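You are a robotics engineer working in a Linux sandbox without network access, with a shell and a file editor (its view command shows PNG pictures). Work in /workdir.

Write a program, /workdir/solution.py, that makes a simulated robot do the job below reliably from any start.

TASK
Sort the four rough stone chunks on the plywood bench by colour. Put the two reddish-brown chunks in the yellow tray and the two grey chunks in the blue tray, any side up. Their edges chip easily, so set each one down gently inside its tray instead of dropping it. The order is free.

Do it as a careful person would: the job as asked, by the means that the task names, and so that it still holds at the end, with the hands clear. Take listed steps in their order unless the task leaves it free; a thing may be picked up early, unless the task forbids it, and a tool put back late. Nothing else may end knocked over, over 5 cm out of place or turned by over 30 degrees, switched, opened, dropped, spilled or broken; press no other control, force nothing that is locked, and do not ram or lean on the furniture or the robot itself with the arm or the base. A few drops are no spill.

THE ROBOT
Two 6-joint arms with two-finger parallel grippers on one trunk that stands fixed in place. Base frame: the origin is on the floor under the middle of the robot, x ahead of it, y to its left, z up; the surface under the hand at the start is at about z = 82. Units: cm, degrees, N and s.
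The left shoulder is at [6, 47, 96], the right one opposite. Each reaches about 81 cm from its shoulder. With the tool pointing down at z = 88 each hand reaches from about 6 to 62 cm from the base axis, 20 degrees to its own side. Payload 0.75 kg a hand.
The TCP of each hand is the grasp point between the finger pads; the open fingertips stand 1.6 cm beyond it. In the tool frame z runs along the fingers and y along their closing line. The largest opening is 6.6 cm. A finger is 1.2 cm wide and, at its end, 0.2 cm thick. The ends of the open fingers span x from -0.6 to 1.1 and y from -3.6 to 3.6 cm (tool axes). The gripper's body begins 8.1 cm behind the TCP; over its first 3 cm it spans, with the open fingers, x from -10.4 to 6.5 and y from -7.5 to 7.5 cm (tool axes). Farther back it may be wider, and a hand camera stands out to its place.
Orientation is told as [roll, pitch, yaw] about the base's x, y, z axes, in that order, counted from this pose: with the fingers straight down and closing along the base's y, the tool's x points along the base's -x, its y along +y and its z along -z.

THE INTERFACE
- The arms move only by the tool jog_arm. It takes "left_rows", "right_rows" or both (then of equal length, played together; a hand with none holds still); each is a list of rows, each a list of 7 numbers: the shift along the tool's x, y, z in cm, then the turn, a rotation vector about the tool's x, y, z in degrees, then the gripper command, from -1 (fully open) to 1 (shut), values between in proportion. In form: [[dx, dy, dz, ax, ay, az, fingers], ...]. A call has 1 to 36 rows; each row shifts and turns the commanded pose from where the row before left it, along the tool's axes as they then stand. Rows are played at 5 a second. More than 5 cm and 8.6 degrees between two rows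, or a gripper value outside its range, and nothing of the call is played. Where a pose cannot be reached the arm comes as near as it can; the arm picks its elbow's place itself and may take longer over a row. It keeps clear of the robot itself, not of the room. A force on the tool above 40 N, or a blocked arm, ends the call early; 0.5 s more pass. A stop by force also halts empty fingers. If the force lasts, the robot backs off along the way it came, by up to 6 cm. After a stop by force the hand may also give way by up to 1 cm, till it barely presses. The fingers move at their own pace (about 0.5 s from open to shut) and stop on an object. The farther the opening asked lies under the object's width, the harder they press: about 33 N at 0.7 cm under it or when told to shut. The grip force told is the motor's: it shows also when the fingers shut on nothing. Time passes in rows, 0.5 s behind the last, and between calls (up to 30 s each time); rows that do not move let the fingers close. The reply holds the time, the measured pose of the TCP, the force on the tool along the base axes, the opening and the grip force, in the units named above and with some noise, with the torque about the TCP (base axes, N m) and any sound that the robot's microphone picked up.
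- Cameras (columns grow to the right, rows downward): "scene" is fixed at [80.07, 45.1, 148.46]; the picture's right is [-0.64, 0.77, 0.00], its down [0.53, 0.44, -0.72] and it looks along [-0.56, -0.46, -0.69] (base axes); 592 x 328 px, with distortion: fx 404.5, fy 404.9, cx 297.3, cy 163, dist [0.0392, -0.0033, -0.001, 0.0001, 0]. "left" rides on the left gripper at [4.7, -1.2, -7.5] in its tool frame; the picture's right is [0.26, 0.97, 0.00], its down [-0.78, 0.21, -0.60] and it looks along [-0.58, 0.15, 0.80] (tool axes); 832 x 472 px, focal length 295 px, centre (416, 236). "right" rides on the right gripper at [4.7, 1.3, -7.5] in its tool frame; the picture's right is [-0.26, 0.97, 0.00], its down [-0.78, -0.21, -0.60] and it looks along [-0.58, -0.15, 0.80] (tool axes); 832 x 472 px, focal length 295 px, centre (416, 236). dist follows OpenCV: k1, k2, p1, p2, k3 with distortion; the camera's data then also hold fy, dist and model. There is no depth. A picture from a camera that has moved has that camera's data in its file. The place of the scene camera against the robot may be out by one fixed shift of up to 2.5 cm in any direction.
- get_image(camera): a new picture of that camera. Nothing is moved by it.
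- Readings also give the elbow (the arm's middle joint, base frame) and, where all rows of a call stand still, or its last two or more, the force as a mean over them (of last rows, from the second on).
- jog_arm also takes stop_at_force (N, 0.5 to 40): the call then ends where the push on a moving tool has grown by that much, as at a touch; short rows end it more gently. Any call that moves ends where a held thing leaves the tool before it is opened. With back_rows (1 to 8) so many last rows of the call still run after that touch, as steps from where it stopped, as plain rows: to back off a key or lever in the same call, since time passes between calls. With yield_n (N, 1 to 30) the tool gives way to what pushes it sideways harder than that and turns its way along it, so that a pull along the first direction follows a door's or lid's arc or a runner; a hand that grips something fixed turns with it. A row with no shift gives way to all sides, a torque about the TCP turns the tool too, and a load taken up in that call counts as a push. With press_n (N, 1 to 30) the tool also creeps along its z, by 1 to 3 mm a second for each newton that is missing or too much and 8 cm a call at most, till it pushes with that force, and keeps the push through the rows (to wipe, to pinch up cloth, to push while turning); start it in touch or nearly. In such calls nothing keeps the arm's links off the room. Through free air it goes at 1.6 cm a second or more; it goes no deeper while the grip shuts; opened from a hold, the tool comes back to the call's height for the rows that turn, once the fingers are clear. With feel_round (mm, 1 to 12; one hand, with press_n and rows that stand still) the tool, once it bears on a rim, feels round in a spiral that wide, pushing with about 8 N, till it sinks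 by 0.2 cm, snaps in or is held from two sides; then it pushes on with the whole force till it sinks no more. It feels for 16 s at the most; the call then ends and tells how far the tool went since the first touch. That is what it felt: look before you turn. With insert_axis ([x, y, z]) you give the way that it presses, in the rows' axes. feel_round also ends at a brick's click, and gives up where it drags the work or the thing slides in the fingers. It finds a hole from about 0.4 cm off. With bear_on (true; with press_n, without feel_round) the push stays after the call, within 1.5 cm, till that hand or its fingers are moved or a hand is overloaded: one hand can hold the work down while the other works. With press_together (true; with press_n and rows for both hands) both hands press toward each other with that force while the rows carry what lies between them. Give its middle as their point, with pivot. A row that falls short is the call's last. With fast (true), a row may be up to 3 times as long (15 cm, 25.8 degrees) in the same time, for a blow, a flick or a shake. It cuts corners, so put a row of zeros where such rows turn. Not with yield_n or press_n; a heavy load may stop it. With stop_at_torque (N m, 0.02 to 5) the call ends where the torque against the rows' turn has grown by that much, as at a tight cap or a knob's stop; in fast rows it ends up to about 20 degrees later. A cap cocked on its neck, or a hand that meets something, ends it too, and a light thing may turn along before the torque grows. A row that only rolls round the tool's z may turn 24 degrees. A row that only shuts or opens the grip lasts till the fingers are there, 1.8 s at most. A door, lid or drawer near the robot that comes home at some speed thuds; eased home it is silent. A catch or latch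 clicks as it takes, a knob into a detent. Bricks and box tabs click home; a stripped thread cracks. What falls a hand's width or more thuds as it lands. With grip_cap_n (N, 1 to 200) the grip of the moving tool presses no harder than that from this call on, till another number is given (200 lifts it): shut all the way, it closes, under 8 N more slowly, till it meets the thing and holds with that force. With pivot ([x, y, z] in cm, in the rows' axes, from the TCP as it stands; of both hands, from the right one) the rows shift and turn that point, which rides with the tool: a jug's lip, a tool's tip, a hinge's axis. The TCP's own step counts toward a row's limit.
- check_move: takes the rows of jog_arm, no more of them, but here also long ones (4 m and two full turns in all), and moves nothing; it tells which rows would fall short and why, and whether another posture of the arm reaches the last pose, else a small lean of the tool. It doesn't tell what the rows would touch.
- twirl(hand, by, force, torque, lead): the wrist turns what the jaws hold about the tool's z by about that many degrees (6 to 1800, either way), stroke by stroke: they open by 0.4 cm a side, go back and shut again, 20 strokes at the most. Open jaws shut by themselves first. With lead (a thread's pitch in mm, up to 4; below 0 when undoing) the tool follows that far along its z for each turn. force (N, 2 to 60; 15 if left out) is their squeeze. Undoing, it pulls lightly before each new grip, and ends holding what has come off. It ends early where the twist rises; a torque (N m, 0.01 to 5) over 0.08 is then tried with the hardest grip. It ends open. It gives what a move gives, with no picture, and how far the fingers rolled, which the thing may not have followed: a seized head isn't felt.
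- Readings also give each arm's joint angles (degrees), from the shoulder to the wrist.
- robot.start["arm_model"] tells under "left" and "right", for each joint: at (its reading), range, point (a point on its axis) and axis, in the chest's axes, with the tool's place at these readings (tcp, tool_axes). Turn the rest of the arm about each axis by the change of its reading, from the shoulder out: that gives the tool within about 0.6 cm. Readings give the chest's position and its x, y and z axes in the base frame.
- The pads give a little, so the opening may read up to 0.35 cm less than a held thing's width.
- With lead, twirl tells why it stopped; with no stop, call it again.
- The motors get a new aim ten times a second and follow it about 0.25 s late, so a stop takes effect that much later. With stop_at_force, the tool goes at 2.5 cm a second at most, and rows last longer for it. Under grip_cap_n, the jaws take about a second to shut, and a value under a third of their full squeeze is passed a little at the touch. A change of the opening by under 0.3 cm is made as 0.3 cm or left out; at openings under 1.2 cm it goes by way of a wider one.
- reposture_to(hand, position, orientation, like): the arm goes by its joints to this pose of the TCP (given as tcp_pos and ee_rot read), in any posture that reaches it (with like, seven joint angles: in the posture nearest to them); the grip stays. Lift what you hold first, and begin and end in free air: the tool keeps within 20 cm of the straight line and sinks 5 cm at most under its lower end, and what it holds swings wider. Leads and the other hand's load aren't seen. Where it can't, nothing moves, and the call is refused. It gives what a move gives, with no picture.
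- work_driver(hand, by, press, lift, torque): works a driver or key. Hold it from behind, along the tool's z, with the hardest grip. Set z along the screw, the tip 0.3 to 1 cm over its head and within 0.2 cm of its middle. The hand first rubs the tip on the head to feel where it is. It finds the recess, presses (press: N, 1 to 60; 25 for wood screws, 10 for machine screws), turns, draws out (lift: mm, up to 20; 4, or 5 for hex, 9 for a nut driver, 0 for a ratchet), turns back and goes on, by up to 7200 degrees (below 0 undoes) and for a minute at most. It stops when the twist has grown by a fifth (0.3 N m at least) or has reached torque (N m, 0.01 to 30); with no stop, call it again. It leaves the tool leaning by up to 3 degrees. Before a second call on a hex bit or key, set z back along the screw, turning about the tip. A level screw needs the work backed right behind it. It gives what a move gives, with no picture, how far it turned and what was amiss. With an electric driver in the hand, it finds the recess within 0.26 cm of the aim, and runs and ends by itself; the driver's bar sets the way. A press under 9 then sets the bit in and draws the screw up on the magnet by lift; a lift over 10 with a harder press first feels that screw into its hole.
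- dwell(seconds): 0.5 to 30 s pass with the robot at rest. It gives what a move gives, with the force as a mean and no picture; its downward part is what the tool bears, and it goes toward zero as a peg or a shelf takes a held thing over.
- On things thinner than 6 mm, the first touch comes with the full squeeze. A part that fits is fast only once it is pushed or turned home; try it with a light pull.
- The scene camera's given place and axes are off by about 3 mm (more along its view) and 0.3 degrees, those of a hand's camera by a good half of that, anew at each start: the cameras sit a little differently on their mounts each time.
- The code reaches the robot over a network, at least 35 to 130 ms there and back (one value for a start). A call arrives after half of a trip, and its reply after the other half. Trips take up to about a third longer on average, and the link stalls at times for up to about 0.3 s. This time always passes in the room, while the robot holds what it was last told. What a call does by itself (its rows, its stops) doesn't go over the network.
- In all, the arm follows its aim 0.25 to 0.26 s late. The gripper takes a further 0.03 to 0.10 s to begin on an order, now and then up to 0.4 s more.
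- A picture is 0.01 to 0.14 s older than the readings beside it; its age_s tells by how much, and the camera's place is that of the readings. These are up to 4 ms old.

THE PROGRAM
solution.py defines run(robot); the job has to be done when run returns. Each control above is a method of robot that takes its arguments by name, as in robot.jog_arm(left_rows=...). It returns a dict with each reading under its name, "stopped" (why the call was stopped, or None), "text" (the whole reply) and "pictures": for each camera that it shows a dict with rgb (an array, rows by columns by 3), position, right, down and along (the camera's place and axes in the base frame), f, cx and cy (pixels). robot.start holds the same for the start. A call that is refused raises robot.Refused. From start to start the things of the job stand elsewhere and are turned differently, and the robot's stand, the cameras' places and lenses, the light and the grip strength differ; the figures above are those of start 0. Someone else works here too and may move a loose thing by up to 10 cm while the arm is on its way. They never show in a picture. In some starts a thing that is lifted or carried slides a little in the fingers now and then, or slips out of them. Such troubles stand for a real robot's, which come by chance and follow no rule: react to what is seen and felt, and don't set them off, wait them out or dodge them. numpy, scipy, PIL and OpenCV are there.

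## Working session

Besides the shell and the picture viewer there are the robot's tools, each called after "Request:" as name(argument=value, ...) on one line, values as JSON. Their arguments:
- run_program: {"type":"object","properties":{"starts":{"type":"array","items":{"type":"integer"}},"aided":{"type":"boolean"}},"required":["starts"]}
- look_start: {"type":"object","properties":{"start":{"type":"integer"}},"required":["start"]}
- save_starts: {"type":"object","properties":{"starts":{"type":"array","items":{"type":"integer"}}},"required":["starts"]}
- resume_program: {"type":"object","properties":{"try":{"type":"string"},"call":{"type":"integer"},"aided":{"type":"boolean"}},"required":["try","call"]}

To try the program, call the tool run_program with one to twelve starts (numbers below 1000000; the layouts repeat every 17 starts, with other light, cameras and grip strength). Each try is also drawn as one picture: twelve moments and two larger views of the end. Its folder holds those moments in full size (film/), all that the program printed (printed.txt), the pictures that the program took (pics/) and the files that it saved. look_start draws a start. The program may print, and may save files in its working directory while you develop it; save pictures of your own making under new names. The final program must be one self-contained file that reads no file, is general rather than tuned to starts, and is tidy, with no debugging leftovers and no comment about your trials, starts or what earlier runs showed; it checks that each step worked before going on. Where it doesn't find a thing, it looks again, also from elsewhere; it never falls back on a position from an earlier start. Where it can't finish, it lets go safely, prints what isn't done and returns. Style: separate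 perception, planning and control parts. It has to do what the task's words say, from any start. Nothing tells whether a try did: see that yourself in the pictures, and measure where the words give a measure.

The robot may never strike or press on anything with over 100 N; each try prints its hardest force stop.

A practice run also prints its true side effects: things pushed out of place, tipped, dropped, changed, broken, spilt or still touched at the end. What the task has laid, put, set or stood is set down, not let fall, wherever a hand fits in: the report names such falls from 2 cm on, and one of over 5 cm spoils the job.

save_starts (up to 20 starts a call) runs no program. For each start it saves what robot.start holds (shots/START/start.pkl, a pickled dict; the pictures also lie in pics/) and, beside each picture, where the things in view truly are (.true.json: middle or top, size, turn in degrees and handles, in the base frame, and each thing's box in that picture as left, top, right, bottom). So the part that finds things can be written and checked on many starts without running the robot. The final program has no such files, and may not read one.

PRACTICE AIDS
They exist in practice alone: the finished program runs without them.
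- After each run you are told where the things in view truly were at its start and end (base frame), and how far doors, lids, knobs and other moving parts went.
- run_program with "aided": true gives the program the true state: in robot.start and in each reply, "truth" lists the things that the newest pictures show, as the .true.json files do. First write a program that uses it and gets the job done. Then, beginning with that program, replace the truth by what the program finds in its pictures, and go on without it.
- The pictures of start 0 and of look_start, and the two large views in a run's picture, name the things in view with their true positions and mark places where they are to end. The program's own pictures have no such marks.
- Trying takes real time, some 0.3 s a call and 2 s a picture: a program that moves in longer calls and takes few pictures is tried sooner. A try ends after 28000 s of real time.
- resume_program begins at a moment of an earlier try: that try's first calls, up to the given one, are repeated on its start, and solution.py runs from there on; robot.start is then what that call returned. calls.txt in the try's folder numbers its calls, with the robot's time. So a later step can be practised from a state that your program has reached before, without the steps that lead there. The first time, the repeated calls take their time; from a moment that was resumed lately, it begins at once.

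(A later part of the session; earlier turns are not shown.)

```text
truly, at the start (base frame, cm): rock sample middle [46.6, 7.8, 83.5], turned -93.0 degrees; parts tray middle [45.9, 32.7, 84.0], turned -27.0 degrees; rock sample middle [35.9, 0.6, 83.5], turned -140.0 degrees; parts tray middle [41.1, -20.5, 84.0], turned 100.0 degrees; rock sample middle [47.0, 15.3, 83.5], turned -73.0 degrees; rock sample middle [47.7, -2.2, 83.5], turned -177.0 degrees; blue servo horn middle [58.7, 29.4, 86.3], turned to -40.0 degrees (shut -80.0, open 80.0); battery cell middle [59.0, -19.1, 85.2], turned -70.0 degrees; circuit board middle [59.2, -7.1, 82.8], turned -89.0 degrees; circuit board middle [59.2, 12.9, 82.8], turned -92.0 degrees; servo middle [59.0, 30.9, 83.8], turned -86.0 degrees; circuit board middle [59.2, 2.9, 82.8], turned -90.0 degrees; red servo horn middle [59.3, 37.5, 86.3], turned to 50.0 degrees (shut -80.0, open 80.0); servo middle [59.0, 38.9, 83.8], turned -96.0 degrees
truly, at the end (base frame, cm): rock sample middle [43.4, 33.8, 83.9], turned -26.0 degrees; parts tray middle [46.0, 32.6, 84.0], turned -27.0 degrees; rock sample middle [40.8, -16.7, 83.9], turned -138.0 degrees; parts tray middle [41.1, -20.5, 84.0], turned 100.0 degrees; rock sample middle [48.9, 31.1, 83.9], turned -21.0 degrees; rock sample middle [41.4, -22.7, 83.9], turned -83.0 degrees; red servo horn middle [59.3, 37.5, 86.3], turned to 50.0 degrees (shut -80.0, open 80.0); battery cell middle [59.0, -37.1, 85.2], turned -70.0 degrees; servo middle [59.0, 38.9, 83.8], turned -96.0 degrees; blue servo horn middle [58.7, 29.4, 86.3], turned to -40.0 degrees (shut -80.0, open 80.0); servo middle [59.0, 30.9, 83.8], turned -86.0 degrees; soldering station switch middle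 [53.8, -69.0, 86.0], turned to -0.0 degrees (shut 0.0, open 24.0); battery cell middle [59.0, -19.1, 85.2], turned -70.0 degrees; iron lead middle [39.7, -77.1, 82.7]
truly, parts that move: blue servo horn turns from -80 (shut) to 80 (open) degrees: -40 at the start, -40 to -40 on the way, -40 at the end; red servo horn turns from -80 (shut) to 80 (open) degrees: 50 at the start, 50 to 50 on the way, 50 at the end; soldering station switch turns from 0 (shut) to 24 (open) degrees: -0 at the start, -0 to -0 on the way, -0 at the end; cell tester contact arm turns from 0 (shut) to 110 (open) degrees: 110 at the start, 110 to 110 on the way, 110 at the end; board programmer flash key slides from 0 (shut) to 3 (open) mm: -0 at the start, -0 to -0 on the way, -0 at the end; cell tester test key slides from 0 (shut) to 3 (open) mm: -0 at the start, -0 to -0 on the way, -0 at the end; servo tester dial turns from 0 (shut) to 120 (open) degrees: 0 at the start, 0 to 0 on the way, 0 at the end; first gear motor shaft turns from 0 (shut) to 360 (open) degrees: -0 at the start, -0 to -0 on the way, -0 at the end
Done: 2 of 2 red chunks are known to lie in the yellow tray.
Done: 2 of 2 grey chunks are known to lie in the blue tray.

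start 20416: the program ran to its end; ended at 208 s after 193 calls; force stops 0; side effects: none; picture: runs/033_start20416/film.png
truly, at the start (base frame, cm): rock sample middle [42.0, 4.1, 83.5], turned -70.0 degrees; parts tray middle [38.6, 26.2, 84.0], turned -6.0 degrees; rock sample middle [39.7, -4.8, 83.5], turned -170.0 degrees; parts tray middle [47.8, -29.1, 84.0], turned 57.0 degrees; rock sample middle [50.5, 8.5, 83.5], turned 107.0 degrees; rock sample middle [49.9, -1.0, 83.5], turned -151.0 degrees; battery cell middle [59.0, -20.0, 85.2], turned -70.0 degrees; circuit board middle [59.2, 12.0, 82.8], turned -92.0 degrees; circuit board middle [59.2, -8.0, 82.8], turned -89.0 degrees; blue servo horn middle [58.7, 28.5, 86.3], turned to -40.0 degrees (shut -80.0, open 80.0); circuit board middle [59.2, 2.0, 82.8], turned -90.0 degrees; servo middle [59.0, 30.0, 83.8], turned -86.0 degrees; board programmer flash key middle [69.2, -7.5, 86.5], slid to -0.0 (shut 0.0, open 0.3); servo middle [59.0, 38.0, 83.8], turned -96.0 degrees; battery cell middle [59.0, -38.0, 85.2], turned -70.0 degrees; servo tester dial middle [70.0, 24.0, 88.2], turned to 0.0 degrees (shut 0.0, open 120.0)
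truly, at the end (base frame, cm): rock sample middle [41.7, 26.3, 83.9], turned -27.0 degrees; parts tray middle [38.5, 26.7, 84.0], turned -8.0 degrees; rock sample middle [50.1, -25.7, 83.9], turned -171.0 degrees; parts tray middle [47.8, -29.1, 84.0], turned 57.0 degrees; rock sample middle [36.1, 26.7, 83.9], turned 156.0 degrees; rock sample middle [47.5, -30.4, 83.9], turned -121.0 degrees; battery cell middle [59.0, -38.0, 85.2], turned -70.0 degrees; red servo horn middle [59.3, 36.6, 86.3], turned to 50.0 degrees (shut -80.0, open 80.0); servo middle [59.0, 38.0, 83.8], turned -96.0 degrees; blue servo horn middle [58.7, 28.5, 86.3], turned to -40.0 degrees (shut -80.0, open 80.0); servo middle [59.0, 30.0, 83.8], turned -86.0 degrees; iron lead middle [39.7, -72.1, 82.7]; battery cell middle [59.0, -20.0, 85.2], turned -70.0 degrees; encoder test rig zero key middle [73.3, -51.0, 99.5], slid to -0.0 (shut 0.0, open 0.3)
truly, parts that move: blue servo horn turns from -80 (shut) to 80 (open) degrees: -40 at the start, -40 to -40 on the way, -40 at the end; board programmer flash key slides from 0 (shut) to 3 (open) mm: -0 at the start, -0 to -0 on the way, -0 at the end; servo tester dial turns from 0 (shut) to 120 (open) degrees: 0 at the start, 0 to 0 on the way, 0 at the end; cell tester contact arm turns from 0 (shut) to 110 (open) degrees: 110 at the start, 110 to 110 on the way, 110 at the end; cell tester test key slides from 0 (shut) to 3 (open) mm: -0 at the start, -0 to -0 on the way, -0 at the end; encoder test rig handwheel turns from 0 (shut) to 360 (open) degrees: 0 at the start, 0 to 0 on the way, 0 at the end; board programmer safety lid turns from 0 (shut) to 100 (open) degrees: -0 at the start, -0 to -0 on the way, -0 at the end; red servo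 horn turns from -80 (shut) to 80 (open) degrees: 50 at the start, 50 to 50 on the way, 50 at the end
Done: 2 of 2 red chunks are known to lie in the yellow tray.
Done: 2 of 2 grey chunks are known to lie in the blue tray.

start 317294: the program ran to its end; ended at 262 s after 241 calls; force stops 0; side effects: none; picture: runs/033_start317294/film.png
truly, at the start (base frame, cm): rock sample middle [42.8, 12.2, 83.5], turned -97.0 degrees; parts tray middle [45.2, 30.1, 84.0], turned 67.0 degrees; rock sample middle [41.2, 2.1, 83.5], turned -97.0 degrees; parts tray middle [43.9, -14.3, 84.0], turned 33.0 degrees; rock sample middle [50.2, 13.1, 83.5], turned -166.0 degrees; rock sample middle [55.6, 6.2, 83.5], turned 160.0 degrees; blue servo horn middle [63.7, 35.6, 86.3], turned to -40.0 degrees (shut -80.0, open 80.0); servo middle [64.0, 37.1, 83.8], turned -86.0 degrees; red servo horn middle [64.3, 43.7, 86.3], turned to 50.0 degrees (shut -80.0, open 80.0); servo middle [64.0, 45.1, 83.8], turned -96.0 degrees; circuit board middle [64.2, 19.1, 82.8], turned -92.0 degrees; servo tester dial middle [75.0, 24.0, 88.2], turned to 0.0 degrees (shut 0.0, open 120.0); circuit board middle [64.2, 9.1, 82.8], turned -90.0 degrees; battery cell middle [64.0, -12.9, 85.2], turned -70.0 degrees; circuit board middle [64.2, -0.9, 82.8], turned -89.0 degrees
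truly, at the end (base frame, cm): rock sample middle [43.9, 27.0, 83.9], turned -77.0 degrees; parts tray middle [45.2, 30.1, 84.0], turned 67.0 degrees; rock sample middle [46.8, -12.0, 83.9], turned -150.0 degrees; parts tray middle [43.8, -13.9, 84.0], turned 32.0 degrees; rock sample middle [46.5, 32.9, 83.9], turned 98.0 degrees; rock sample middle [41.4, -15.1, 83.9], turned 100.0 degrees; red servo horn middle [64.3, 43.7, 86.3], turned to 50.0 degrees (shut -80.0, open 80.0); iron lead middle [44.7, -72.1, 82.7]; servo middle [64.0, 45.1, 83.8], turned -96.0 degrees; soldering station switch middle [58.8, -64.0, 86.0], turned to -0.0 degrees (shut 0.0, open 24.0); battery cell middle [64.0, -30.9, 85.2], turned -70.0 degrees
truly, parts that move: blue servo horn turns from -80 (shut) to 80 (open) degrees: -40 at the start, -40 to -40 on the way, -40 at the end; red servo horn turns from -80 (shut) to 80 (open) degrees: 50 at the start, 50 to 50 on the way, 50 at the end; servo tester dial turns from 0 (shut) to 120 (open) degrees: 0 at the start, 0 to 0 on the way, 0 at the end; soldering station switch turns from 0 (shut) to 24 (open) degrees: -0 at the start, -0 to -0 on the way, -0 at the end; cell tester contact arm turns from 0 (shut) to 110 (open) degrees: 110 at the start, 110 to 110 on the way, 110 at the end; board programmer flash key slides from 0 (shut) to 3 (open) mm: -0 at the start, -0 to -0 on the way, -0 at the end; cell tester test key slides from 0 (shut) to 3 (open) mm: -0 at the start, -0 to -0 on the way, -0 at the end; board programmer safety lid turns from 0 (shut) to 100 (open) degrees: -0 at the start, -0 to -0 on the way, -0 at the end
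the chunk is no longer where it was
Done: 2 of 2 red chunks are known to lie in the yellow tray.
Done: 2 of 2 grey chunks are known to lie in the blue tray.

start 458116: the program ran to its end; ended at 255 s after 238 calls; force stops 0; side effects: none; picture: runs/033_start458116/film.png
truly, at the start (base frame, cm): rock sample middle [33.5, 16.0, 83.5], turned 84.0 degrees; parts tray middle [35.7, 28.1, 84.0], turned -89.0 degrees; rock sample middle [35.6, 7.5, 83.5], turned -73.0 degrees; parts tray middle [45.8, -8.1, 84.0], turned -92.0 degrees; rock sample middle [48.8, 28.3, 83.5], turned -149.0 degrees; rock sample middle [47.2, 5.9, 83.5], turned 68.0 degrees; battery cell middle [55.7, -12.0, 85.2], turned -70.0 degrees; circuit board middle [55.9, 0.0, 82.8], turned -89.0 degrees; circuit board middle [55.9, 10.0, 82.8], turned -90.0 degrees; blue servo horn middle [55.4, 36.5, 86.3], turned to -40.0 degrees (shut -80.0, open 80.0); servo middle [55.7, 38.0, 83.8], turned -86.0 degrees; circuit board middle [55.9, 20.0, 82.8], turned -92.0 degrees; red servo horn middle [56.0, 44.6, 86.3], turned to 50.0 degrees (shut -80.0, open 80.0); board programmer flash key middle [69.2, -2.5, 86.5], slid to -0.0 (shut 0.0, open 0.3); servo middle [55.7, 46.0, 83.8], turned -96.0 degrees; cell tester contact arm middle [72.4, -15.0, 93.5], turned to 110.0 degrees (shut 0.0, open 110.0)
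truly, at the end (base frame, cm): rock sample middle [36.3, 24.6, 83.9], turned 86.0 degrees; parts tray middle [35.9, 28.0, 84.0], turned -89.0 degrees; rock sample middle [46.0, -4.1, 83.9], turned -72.0 degrees; parts tray middle [45.8, -8.1, 84.0], turned -93.0 degrees; rock sample middle [35.9, 30.4, 83.9], turned -87.0 degrees; rock sample middle [45.9, -9.9, 83.9], turned 74.0 degrees; blue servo horn middle [55.4, 36.5, 86.3], turned to -40.0 degrees (shut -80.0, open 80.0); red servo horn middle [56.0, 44.6, 86.3], turned to 50.0 degrees (shut -80.0, open 80.0); servo middle [55.7, 46.0, 83.8], turned -96.0 degrees; servo middle [55.7, 38.0, 83.8], turned -86.0 degrees; battery cell middle [55.7, -30.0, 85.2], turned -70.0 degrees; soldering station switch middle [53.8, -59.0, 86.0], turned to -0.0 degrees (shut 0.0, open 24.0); iron lead middle [39.7, -67.1, 82.7]; circuit board middle [55.9, 20.0, 82.8], turned -92.0 degrees; soldering station middle [62.0, -64.0, 87.5], turned -90.0 degrees; encoder test rig zero key middle [73.3, -46.0, 99.5], slid to -0.0 (shut 0.0, open 0.3)
truly, parts that move: blue servo horn turns from -80 (shut) to 80 (open) degrees: -40 at the start, -40 to -40 on the way, -40 at the end; red servo horn turns from -80 (shut) to 80 (open) degrees: 50 at the start, 50 to 50 on the way, 50 at the end; board programmer flash key slides from 0 (shut) to 3 (open) mm: -0 at the start, -0 to -0 on the way, -0 at the end; cell tester contact arm turns from 0 (shut) to 110 (open) degrees: 110 at the start, 110 to 110 on the way, 110 at the end; cell tester test key slides from 0 (shut) to 3 (open) mm: -0 at the start, -0 to -0 on the way, -0 at the end; board programmer firmware dial turns from 0 (shut) to 120 (open) degrees: 0 at the start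, 0 to 0 on the way, 0 at the end; board programmer safety lid turns from 0 (shut) to 100 (open) degrees: -0 at the start, -0 to -0 on the way, -0 at the end; servo tester dial turns from 0 (shut) to 120 (open) degrees: 0 at the start, 0 to 0 on the way, 0 at the end
the chunk is no longer where it was
Done: 2 of 2 red chunks are known to lie in the yellow tray.
Done: 2 of 2 grey chunks are known to lie in the blue tray.

start 593027: the program ran to its end; ended at 289 s after 261 calls; force stops 0; side effects: none; picture: runs/033_start593027/film.png
truly, at the start (base frame, cm): rock sample middle [42.0, 4.1, 83.5], turned -70.0 degrees; parts tray middle [38.6, 26.2, 84.0], turned -6.0 degrees; rock sample middle [39.7, -4.8, 83.5], turned -170.0 degrees; parts tray middle [47.8, -29.1, 84.0], turned 57.0 degrees; rock sample middle [50.5, 8.5, 83.5], turned 107.0 degrees; rock sample middle [49.9, -0.9, 83.5], turned -151.0 degrees; circuit board middle [59.2, 12.0, 82.8], turned -92.0 degrees; circuit board middle [59.2, 2.0, 82.8], turned -90.0 degrees; battery cell middle [59.0, -20.0, 85.2], turned -70.0 degrees; blue servo horn middle [58.7, 28.5, 86.3], turned to -40.0 degrees (shut -80.0, open 80.0); circuit board middle [59.2, -8.0, 82.8], turned -89.0 degrees; servo middle [59.0, 30.0, 83.8], turned -86.0 degrees; red servo horn middle [59.3, 36.6, 86.3], turned to 50.0 degrees (shut -80.0, open 80.0); board programmer flash key middle [69.2, -7.5, 86.5], slid to -0.0 (shut 0.0, open 0.3); board programmer safety lid middle [71.3, 4.8, 87.6], turned to -0.0 degrees (shut 0.0, open 100.0); servo middle [59.0, 38.0, 83.8], turned -96.0 degrees
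truly, at the end (base frame, cm): rock sample middle [34.9, 26.1, 83.9], turned 5.0 degrees; parts tray middle [38.5, 26.3, 84.0], turned -6.0 degrees; rock sample middle [50.1, -25.9, 83.9], turned -179.0 degrees; parts tray middle [47.9, -29.1, 84.0], turned 57.0 degrees; rock sample middle [41.5, 25.7, 83.9], turned 157.0 degrees; rock sample middle [46.7, -30.8, 83.9], turned -129.0 degrees; red servo horn middle [59.3, 36.6, 86.3], turned to 50.0 degrees (shut -80.0, open 80.0); battery cell middle [59.0, -38.0, 85.2], turned -70.0 degrees; servo middle [59.0, 38.0, 83.8], turned -96.0 degrees; blue servo horn middle [58.7, 28.5, 86.3], turned to -40.0 degrees (shut -80.0, open 80.0); soldering station switch middle [53.8, -64.0, 86.0], turned to -0.0 degrees (shut 0.0, open 24.0); servo middle [59.0, 30.0, 83.8], turned -86.0 degrees; iron lead middle [39.7, -72.1, 82.7]; battery cell middle [59.0, -20.0, 85.2], turned -70.0 degrees; encoder test rig zero key middle [73.3, -51.0, 99.5], slid to -0.0 (shut 0.0, open 0.3)
truly, parts that move: blue servo horn turns from -80 (shut) to 80 (open) degrees: -40 at the start, -40 to -40 on the way, -40 at the end; red servo horn turns from -80 (shut) to 80 (open) degrees: 50 at the start, 50 to 50 on the way, 50 at the end; board programmer flash key slides from 0 (shut) to 3 (open) mm: -0 at the start, -0 to -0 on the way, -0 at the end; board programmer safety lid turns from 0 (shut) to 100 (open) degrees: -0 at the start, -0 to -0 on the way, -0 at the end; soldering station switch turns from 0 (shut) to 24 (open) degrees: -0 at the start, -0 to -0 on the way, -0 at the end; cell tester test key slides from 0 (shut) to 3 (open) mm: -0 at the start, -0 to -0 on the way, -0 at the end; cell tester contact arm turns from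 0 (shut) to 110 (open) degrees: 110 at the start, 110 to 110 on the way, 110 at the end; encoder test rig handwheel turns from 0 (shut) to 360 (open) degrees: 0 at the start, 0 to 0 on the way, 0 at the end
the chunk slipped out of the fingers
the chunk slipped out of the fingers
the chunk slipped out of the fingers
Done: 2 of 2 red chunks are known to lie in the yellow tray.
Done: 2 of 2 grey chunks are known to lie in the blue tray.

start 641850: the program ran to its end; ended at 242 s after 213 calls; force stops 0; side effects: none; picture: runs/033_start641850/film.png
truly, at the start (base frame, cm): rock sample middle [46.6, 7.8, 83.5], turned -93.0 degrees; parts tray middle [45.9, 32.7, 84.0], turned -27.0 degrees; rock sample middle [35.9, 0.6, 83.5], turned -140.0 degrees; parts tray middle [41.1, -20.5, 84.0], turned 100.0 degrees; rock sample middle [47.0, 15.3, 83.5], turned -73.0 degrees; rock sample middle [47.7, -2.2, 83.5], turned -177.0 degrees; battery cell middle [59.0, -19.1, 85.2], turned -70.0 degrees; circuit board middle [59.2, -7.1, 82.8], turned -89.0 degrees; circuit board middle [59.2, 2.9, 82.8], turned -90.0 degrees; blue servo horn middle [58.7, 29.4, 86.3], turned to -40.0 degrees (shut -80.0, open 80.0); circuit board middle [59.2, 12.9, 82.8], turned -92.0 degrees; board programmer flash key middle [69.2, -12.5, 86.5], slid to -0.0 (shut 0.0, open 0.3); servo middle [59.0, 30.9, 83.8], turned -86.0 degrees; red servo horn middle [59.3, 37.5, 86.3], turned to 50.0 degrees (shut -80.0, open 80.0); cell tester contact arm middle [72.4, -25.0, 93.5], turned to 110.0 degrees (shut 0.0, open 110.0); board programmer safety lid middle [71.3, -0.2, 87.6], turned to -0.0 degrees (shut 0.0, open 100.0)
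truly, at the end (base frame, cm): rock sample middle [43.2, 34.0, 83.9], turned -33.0 degrees; parts tray middle [45.9, 32.7, 84.0], turned -27.0 degrees; rock sample middle [40.2, -16.5, 83.9], turned -73.0 degrees; parts tray middle [41.2, -20.5, 84.0], turned 100.0 degrees; rock sample middle [48.9, 31.1, 83.9], turned -32.0 degrees; rock sample middle [41.4, -22.6, 83.9], turned -84.0 degrees; red servo horn middle [59.3, 37.5, 86.3], turned to 50.0 degrees (shut -80.0, open 80.0); battery cell middle [59.0, -37.1, 85.2], turned -70.0 degrees; servo middle [59.0, 38.9, 83.8], turned -96.0 degrees; blue servo horn middle [58.7, 29.4, 86.3], turned to -40.0 degrees (shut -80.0, open 80.0); servo middle [59.0, 30.9, 83.8], turned -86.0 degrees; battery cell middle [59.0, -19.1, 85.2], turned -70.0 degrees; iron lead middle [39.7, -77.1, 82.7]
truly, parts that move: blue servo horn turns from -80 (shut) to 80 (open) degrees: -40 at the start, -40 to -40 on the way, -40 at the end; board programmer flash key slides from 0 (shut) to 3 (open) mm: -0 at the start, -0 to -0 on the way, -0 at the end; red servo horn turns from -80 (shut) to 80 (open) degrees: 50 at the start, 50 to 50 on the way, 50 at the end; cell tester contact arm turns from 0 (shut) to 110 (open) degrees: 110 at the start, 110 to 110 on the way, 110 at the end; board programmer safety lid turns from 0 (shut) to 100 (open) degrees: -0 at the start, -0 to -0 on the way, -0 at the end; cell tester test key slides from 0 (shut) to 3 (open) mm: -0 at the start, -0 to -0 on the way, -0 at the end; board programmer firmware dial turns from 0 (shut) to 120 (open) degrees: 0 at the start, 0 to 0 on the way, 0 at the end; servo tester dial turns from 0 (shut) to 120 (open) degrees: 0 at the start, 0 to 0 on the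 way, 0 at the end
the chunk slipped out of the fingers
Done: 2 of 2 red chunks are known to lie in the yellow tray.
Done: 2 of 2 grey chunks are known to lie in the blue tray.

start 772943: the program ran to its end; ended at 216 s after 204 calls; force stops 0; side effects: none; picture: runs/033_start772943/film.png
truly, at the start (base frame, cm): rock sample middle [33.3, -1.6, 83.5], turned -101.0 degrees; parts tray middle [46.6, 25.9, 84.0], turned -82.0 degrees; rock sample middle [35.8, -9.4, 83.5], turned 58.0 degrees; parts tray middle [42.8, -24.4, 84.0], turned -120.0 degrees; rock sample middle [40.6, 13.2, 83.5], turned 148.0 degrees; rock sample middle [45.1, -9.7, 83.5], turned -151.0 degrees; circuit board middle [59.2, 8.3, 82.8], turned -92.0 degrees; blue servo horn middle [58.7, 24.8, 86.3], turned to -40.0 degrees (shut -80.0, open 80.0); servo middle [59.0, 26.3, 83.8], turned -86.0 degrees; circuit board middle [59.2, -1.7, 82.8], turned -90.0 degrees; servo middle [59.0, 34.3, 83.8], turned -96.0 degrees; circuit board middle [59.2, -11.7, 82.8], turned -89.0 degrees; servo tester dial middle [70.0, 19.0, 88.2], turned to 0.0 degrees (shut 0.0, open 120.0); board programmer safety lid middle [71.3, -0.2, 87.6], turned to -0.0 degrees (shut 0.0, open 100.0); battery cell middle [59.0, -23.7, 85.2], turned -70.0 degrees; board programmer flash key middle [69.2, -12.5, 86.5], slid to -0.0 (shut 0.0, open 0.3)
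truly, at the end (base frame, cm): rock sample middle [46.1, 29.0, 83.9], turned -93.0 degrees; parts tray middle [46.7, 25.9, 84.0], turned -82.0 degrees; rock sample middle [44.1, -21.2, 83.9], turned 39.0 degrees; parts tray middle [42.0, -24.3, 84.0], turned -120.0 degrees; rock sample middle [46.9, 22.8, 83.9], turned 127.0 degrees; rock sample middle [41.5, -25.9, 83.9], turned -120.0 degrees; battery cell middle [59.0, -41.7, 85.2], turned -70.0 degrees; red servo horn middle [59.3, 32.9, 86.3], turned to 50.0 degrees (shut -80.0, open 80.0); servo middle [59.0, 34.3, 83.8], turned -96.0 degrees; servo middle [59.0, 26.3, 83.8], turned -86.0 degrees; battery cell middle [59.0, -23.7, 85.2], turned -70.0 degrees; iron lead middle [39.7, -77.1, 82.7]
truly, parts that move: blue servo horn turns from -80 (shut) to 80 (open) degrees: -40 at the start, -40 to -40 on the way, -40 at the end; servo tester dial turns from 0 (shut) to 120 (open) degrees: 0 at the start, 0 to 0 on the way, 0 at the end; board programmer safety lid turns from 0 (shut) to 100 (open) degrees: -0 at the start, -0 to -0 on the way, -0 at the end; board programmer flash key slides from 0 (shut) to 3 (open) mm: -0 at the start, -0 to -0 on the way, -0 at the end; soldering station switch turns from 0 (shut) to 24 (open) degrees: -0 at the start, -0 to -0 on the way, -0 at the end; cell tester test key slides from 0 (shut) to 3 (open) mm: -0 at the start, -0 to -0 on the way, -0 at the end; cell tester contact arm turns from 0 (shut) to 110 (open) degrees: 110 at the start, 110 to 110 on the way, 110 at the end; red servo horn turns from -80 (shut) to 80 (open) degrees: 50 at the start, 50 to 50 on the way, 50 at the end
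the chunk is no longer where it was
Done: 2 of 2 red chunks are known to lie in the yellow tray.
Done: 2 of 2 grey chunks are known to lie in the blue tray.

start 886401: the program ran to its end; ended at 209 s after 191 calls; force stops 0; side effects: none; picture: runs/033_start886401/film.png
truly, at the start (base frame, cm): rock sample middle [33.3, -1.6, 83.5], turned -101.0 degrees; parts tray middle [46.6, 25.9, 84.0], turned -82.0 degrees; rock sample middle [35.8, -9.4, 83.5], turned 58.0 degrees; parts tray middle [42.8, -24.4, 84.0], turned -120.0 degrees; rock sample middle [40.6, 13.2, 83.5], turned 148.0 degrees; rock sample middle [45.1, -9.7, 83.5], turned -151.0 degrees; blue servo horn middle [58.7, 24.8, 86.3], turned to -40.0 degrees (shut -80.0, open 80.0); servo middle [59.0, 26.3, 83.8], turned -86.0 degrees; circuit board middle [59.2, 8.3, 82.8], turned -92.0 degrees; red servo horn middle [59.3, 32.9, 86.3], turned to 50.0 degrees (shut -80.0, open 80.0); servo middle [59.0, 34.3, 83.8], turned -96.0 degrees; battery cell middle [59.0, -23.7, 85.2], turned -70.0 degrees; circuit board middle [59.2, -11.7, 82.8], turned -89.0 degrees; circuit board middle [59.2, -1.7, 82.8], turned -90.0 degrees; servo tester dial middle [70.0, 19.0, 88.2], turned to 0.0 degrees (shut 0.0, open 120.0); board programmer flash key middle [69.2, -12.5, 86.5], slid to -0.0 (shut 0.0, open 0.3)
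truly, at the end (base frame, cm): rock sample middle [46.3, 29.2, 83.9], turned -100.0 degrees; parts tray middle [46.3, 25.9, 84.0], turned -81.0 degrees; rock sample middle [41.8, -25.8, 83.9], turned 50.0 degrees; parts tray middle [42.9, -24.3, 84.0], turned -121.0 degrees; rock sample middle [46.9, 22.9, 83.9], turned 135.0 degrees; rock sample middle [44.9, -21.0, 83.9], turned -116.0 degrees; battery cell middle [59.0, -41.7, 85.2], turned -70.0 degrees; red servo horn middle [59.3, 32.9, 86.3], turned to 50.0 degrees (shut -80.0, open 80.0); servo middle [59.0, 34.3, 83.8], turned -96.0 degrees; servo middle [59.0, 26.3, 83.8], turned -86.0 degrees; battery cell middle [59.0, -23.7, 85.2], turned -70.0 degrees; iron lead middle [39.7, -77.1, 82.7]
truly, parts that move: blue servo horn turns from -80 (shut) to 80 (open) degrees: -40 at the start, -40 to -40 on the way, -40 at the end; red servo horn turns from -80 (shut) to 80 (open) degrees: 50 at the start, 50 to 50 on the way, 50 at the end; servo tester dial turns from 0 (shut) to 120 (open) degrees: 0 at the start, 0 to 0 on the way, 0 at the end; board programmer flash key slides from 0 (shut) to 3 (open) mm: -0 at the start, -0 to -0 on the way, -0 at the end; cell tester contact arm turns from 0 (shut) to 110 (open) degrees: 110 at the start, 110 to 110 on the way, 110 at the end; cell tester test key slides from 0 (shut) to 3 (open) mm: -0 at the start, -0 to -0 on the way, -0 at the end; board programmer firmware dial turns from 0 (shut) to 120 (open) degrees: 0 at the start, 0 to 0 on the way, 0 at the end; bench power supply output key slides from 0 (shut) to 3 (open) mm: -0 at the start, -0 to -0 on the way, -0 at the end
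Done: 2 of 2 red chunks are known to lie in the yellow tray.
Done: 2 of 2 grey chunks are known to lie in the blue tray.

start 954378: the program ran to its end; ended at 238 s after 212 calls; force stops 0; side effects: none; picture: runs/033_start954378/film.png
truly, at the start (base frame, cm): rock sample middle [46.6, 7.8, 83.5], turned -93.0 degrees; parts tray middle [45.9, 32.7, 84.0], turned -27.0 degrees; rock sample middle [35.9, 0.6, 83.5], turned -140.0 degrees; parts tray middle [41.1, -20.5, 84.0], turned 100.0 degrees; rock sample middle [47.0, 15.3, 83.5], turned -73.0 degrees; rock sample middle [47.7, -2.2, 83.5], turned -177.0 degrees; blue servo horn middle [58.7, 29.4, 86.3], turned to -40.0 degrees (shut -80.0, open 80.0); circuit board middle [59.2, 12.9, 82.8], turned -92.0 degrees; servo middle [59.0, 30.9, 83.8], turned -86.0 degrees; red servo horn middle [59.3, 37.5, 86.3], turned to 50.0 degrees (shut -80.0, open 80.0); circuit board middle [59.2, 2.9, 82.8], turned -90.0 degrees; servo middle [59.0, 38.9, 83.8], turned -96.0 degrees; battery cell middle [59.0, -19.1, 85.2], turned -70.0 degrees; circuit board middle [59.2, -7.1, 82.8], turned -89.0 degrees; servo tester dial middle [70.0, 19.0, 88.2], turned to 0.0 degrees (shut 0.0, open 120.0); board programmer flash key middle [69.2, -12.5, 86.5], slid to -0.0 (shut 0.0, open 0.3)
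truly, at the end (base frame, cm): rock sample middle [43.4, 33.9, 83.9], turned -33.0 degrees; parts tray middle [46.0, 32.7, 84.0], turned -27.0 degrees; rock sample middle [40.9, -17.0, 83.9], turned -81.0 degrees; parts tray middle [41.2, -20.4, 84.0], turned 100.0 degrees; rock sample middle [49.0, 30.9, 83.9], turned -32.0 degrees; rock sample middle [41.6, -23.2, 83.9], turned -82.0 degrees; red servo horn middle [59.3, 37.5, 86.3], turned to 50.0 degrees (shut -80.0, open 80.0); battery cell middle [59.0, -37.1, 85.2], turned -70.0 degrees; servo middle [59.0, 38.9, 83.8], turned -96.0 degrees; blue servo horn middle [58.7, 29.4, 86.3], turned to -40.0 degrees (shut -80.0, open 80.0); servo middle [59.0, 30.9, 83.8], turned -86.0 degrees; soldering station switch middle [53.8, -69.0, 86.0], turned to -0.0 degrees (shut 0.0, open 24.0); battery cell middle [59.0, -19.1, 85.2], turned -70.0 degrees; iron lead middle [39.7, -77.1, 82.7]
truly, parts that move: blue servo horn turns from -80 (shut) to 80 (open) degrees: -40 at the start, -40 to -40 on the way, -40 at the end; red servo horn turns from -80 (shut) to 80 (open) degrees: 50 at the start, 50 to 50 on the way, 50 at the end; servo tester dial turns from 0 (shut) to 120 (open) degrees: 0 at the start, 0 to 0 on the way, 0 at the end; board programmer flash key slides from 0 (shut) to 3 (open) mm: -0 at the start, -0 to -0 on the way, -0 at the end; soldering station switch turns from 0 (shut) to 24 (open) degrees: -0 at the start, -0 to -0 on the way, -0 at the end; cell tester contact arm turns from 0 (shut) to 110 (open) degrees: 110 at the start, 110 to 110 on the way, 110 at the end; cell tester test key slides from 0 (shut) to 3 (open) mm: -0 at the start, -0 to -0 on the way, -0 at the end; board programmer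 safety lid turns from 0 (shut) to 100 (open) degrees: -0 at the start, -0 to -0 on the way, -0 at the end
the chunk slipped out of the fingers
Done: 2 of 2 red chunks are known to lie in the yellow tray.
Done: 2 of 2 grey chunks are known to lie in the blue tray.
```

```bash
cd /workdir && ls runs/033_start20412 && cat runs/033_start20412/printed.txt && cat runs/033_start20412/calls.txt | head -150
```

```text
calls.txt
film
film.png
pics
printed.txt
solution.py
the chunk slipped out of the fingers
what lies in the tray leaves no room
what lies in the tray leaves no room
the chunk came down on something
the chunk came down on something
the chunk came down on something
the chunk came down on something
the yellow tray is not where it was
the chunk slipped out of the fingers
the chunk is no longer where it was
no chunk lies where one was expected
the chunk is no longer where it was
no chunk lies where one was expected
no chunk lies where one was expected
no chunk lies where one was expected
no chunk lies where one was expected
no chunk lies where one was expected
no chunk lies where one was expected
Not done: 0 of 2 red chunks are known to lie in the yellow tray.
Not done: 1 of 2 grey chunks are known to lie in the blue tray.
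1 2.8 s jog_arm
2 5.8 s jog_arm
3 6.0 s get_image
4 8.7 s jog_arm
5 8.8 s get_image
6 11.6 s jog_arm
7 14.4 s jog_arm
8 14.5 s get_image
9 17.6 s jog_arm
10 20.6 s jog_arm
11 20.7 s get_image
12 23.6 s jog_arm
13 23.7 s get_image
14 25.2 s jog_arm
15 25.3 s get_image
16 26.4 s jog_arm
17 27.2 s jog_arm
18 28.0 s jog_arm
19 28.8 s jog_arm
20 29.6 s jog_arm
21 30.5 s jog_arm
22 31.3 s jog_arm
23 32.1 s jog_arm
24 32.9 s jog_arm
25 33.0 s get_image
26 34.8 s jog_arm
27 36.2 s jog_arm
28 37.8 s jog_arm
29 41.2 s jog_arm
30 41.4 s get_image
31 42.9 s jog_arm
32 43.0 s get_image
33 44.9 s jog_arm
34 45.0 s get_image
35 47.2 s jog_arm
36 48.0 s jog_arm
37 48.8 s jog_arm
38 49.6 s jog_arm
39 50.4 s jog_arm
40 51.2 s jog_arm
41 52.1 s jog_arm
42 52.9 s jog_arm
43 53.7 s jog_arm
44 54.5 s jog_arm
45 55.4 s jog_arm
46 56.2 s jog_arm
47 57.0 s jog_arm
48 57.8 s jog_arm
49 57.9 s get_image
50 59.2 s jog_arm
51 61.0 s jog_arm
52 62.6 s jog_arm
53 62.8 s get_image
54 65.5 s jog_arm
55 69.1 s jog_arm
56 69.2 s get_image
57 71.1 s jog_arm
58 71.2 s get_image
59 72.7 s jog_arm
60 72.8 s get_image
61 73.9 s jog_arm
62 74.7 s jog_arm
63 75.5 s jog_arm
64 76.4 s jog_arm
65 77.2 s jog_arm
66 78.0 s jog_arm
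67 78.8 s jog_arm
68 79.7 s jog_arm
69 80.5 s jog_arm
70 81.3 s jog_arm
71 81.4 s get_image
72 83.2 s jog_arm
73 85.2 s jog_arm
74 87.2 s jog_arm
75 87.3 s get_image
76 88.9 s jog_arm
77 89.0 s get_image
78 91.0 s jog_arm
79 91.1 s get_image
80 93.2 s jog_arm
81 94.0 s jog_arm
82 94.8 s jog_arm
83 95.6 s jog_arm
84 96.4 s jog_arm
85 97.4 s jog_arm
86 98.2 s jog_arm
87 99.0 s jog_arm
88 99.8 s jog_arm
89 100.6 s jog_arm
90 101.5 s jog_arm
91 102.3 s jog_arm
92 103.1 s jog_arm
93 103.2 s get_image
94 105.6 s jog_arm
95 107.4 s jog_arm
96 109.1 s jog_arm
97 109.2 s get_image
98 111.3 s jog_arm
99 111.4 s get_image
100 113.2 s jog_arm
101 113.3 s get_image
102 114.8 s jog_arm
103 115.0 s get_image
104 116.1 s jog_arm
105 116.9 s jog_arm
106 117.7 s jog_arm
107 118.5 s jog_arm
108 119.3 s jog_arm
109 120.2 s jog_arm
110 121.0 s jog_arm
111 121.8 s jog_arm
112 122.6 s jog_arm
113 122.7 s get_image
114 124.5 s jog_arm
115 126.3 s jog_arm
116 128.8 s jog_arm
117 130.4 s jog_arm
118 130.5 s get_image
119 132.5 s jog_arm
120 132.7 s get_image
121 134.2 s jog_arm
122 134.4 s get_image
123 136.3 s jog_arm
124 136.4 s get_image
125 137.9 s jog_arm
126 138.1 s get_image
127 139.2 s jog_arm
128 140.0 s jog_arm
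129 140.8 s jog_arm
130 141.6 s jog_arm
131 142.4 s jog_arm
132 143.3 s jog_arm
133 144.1 s jog_arm
134 144.9 s jog_arm
135 145.7 s jog_arm
136 145.8 s get_image
137 151.7 s jog_arm
138 153.5 s jog_arm
139 154.7 s jog_arm
140 154.8 s get_image
141 156.6 s jog_arm
142 156.7 s get_image
143 159.9 s jog_arm
144 160.0 s get_image
145 161.8 s jog_arm
146 162.0 s get_image
147 164.4 s jog_arm
148 165.6 s jog_arm
149 165.7 s get_image
150 169.1 s jog_arm
```

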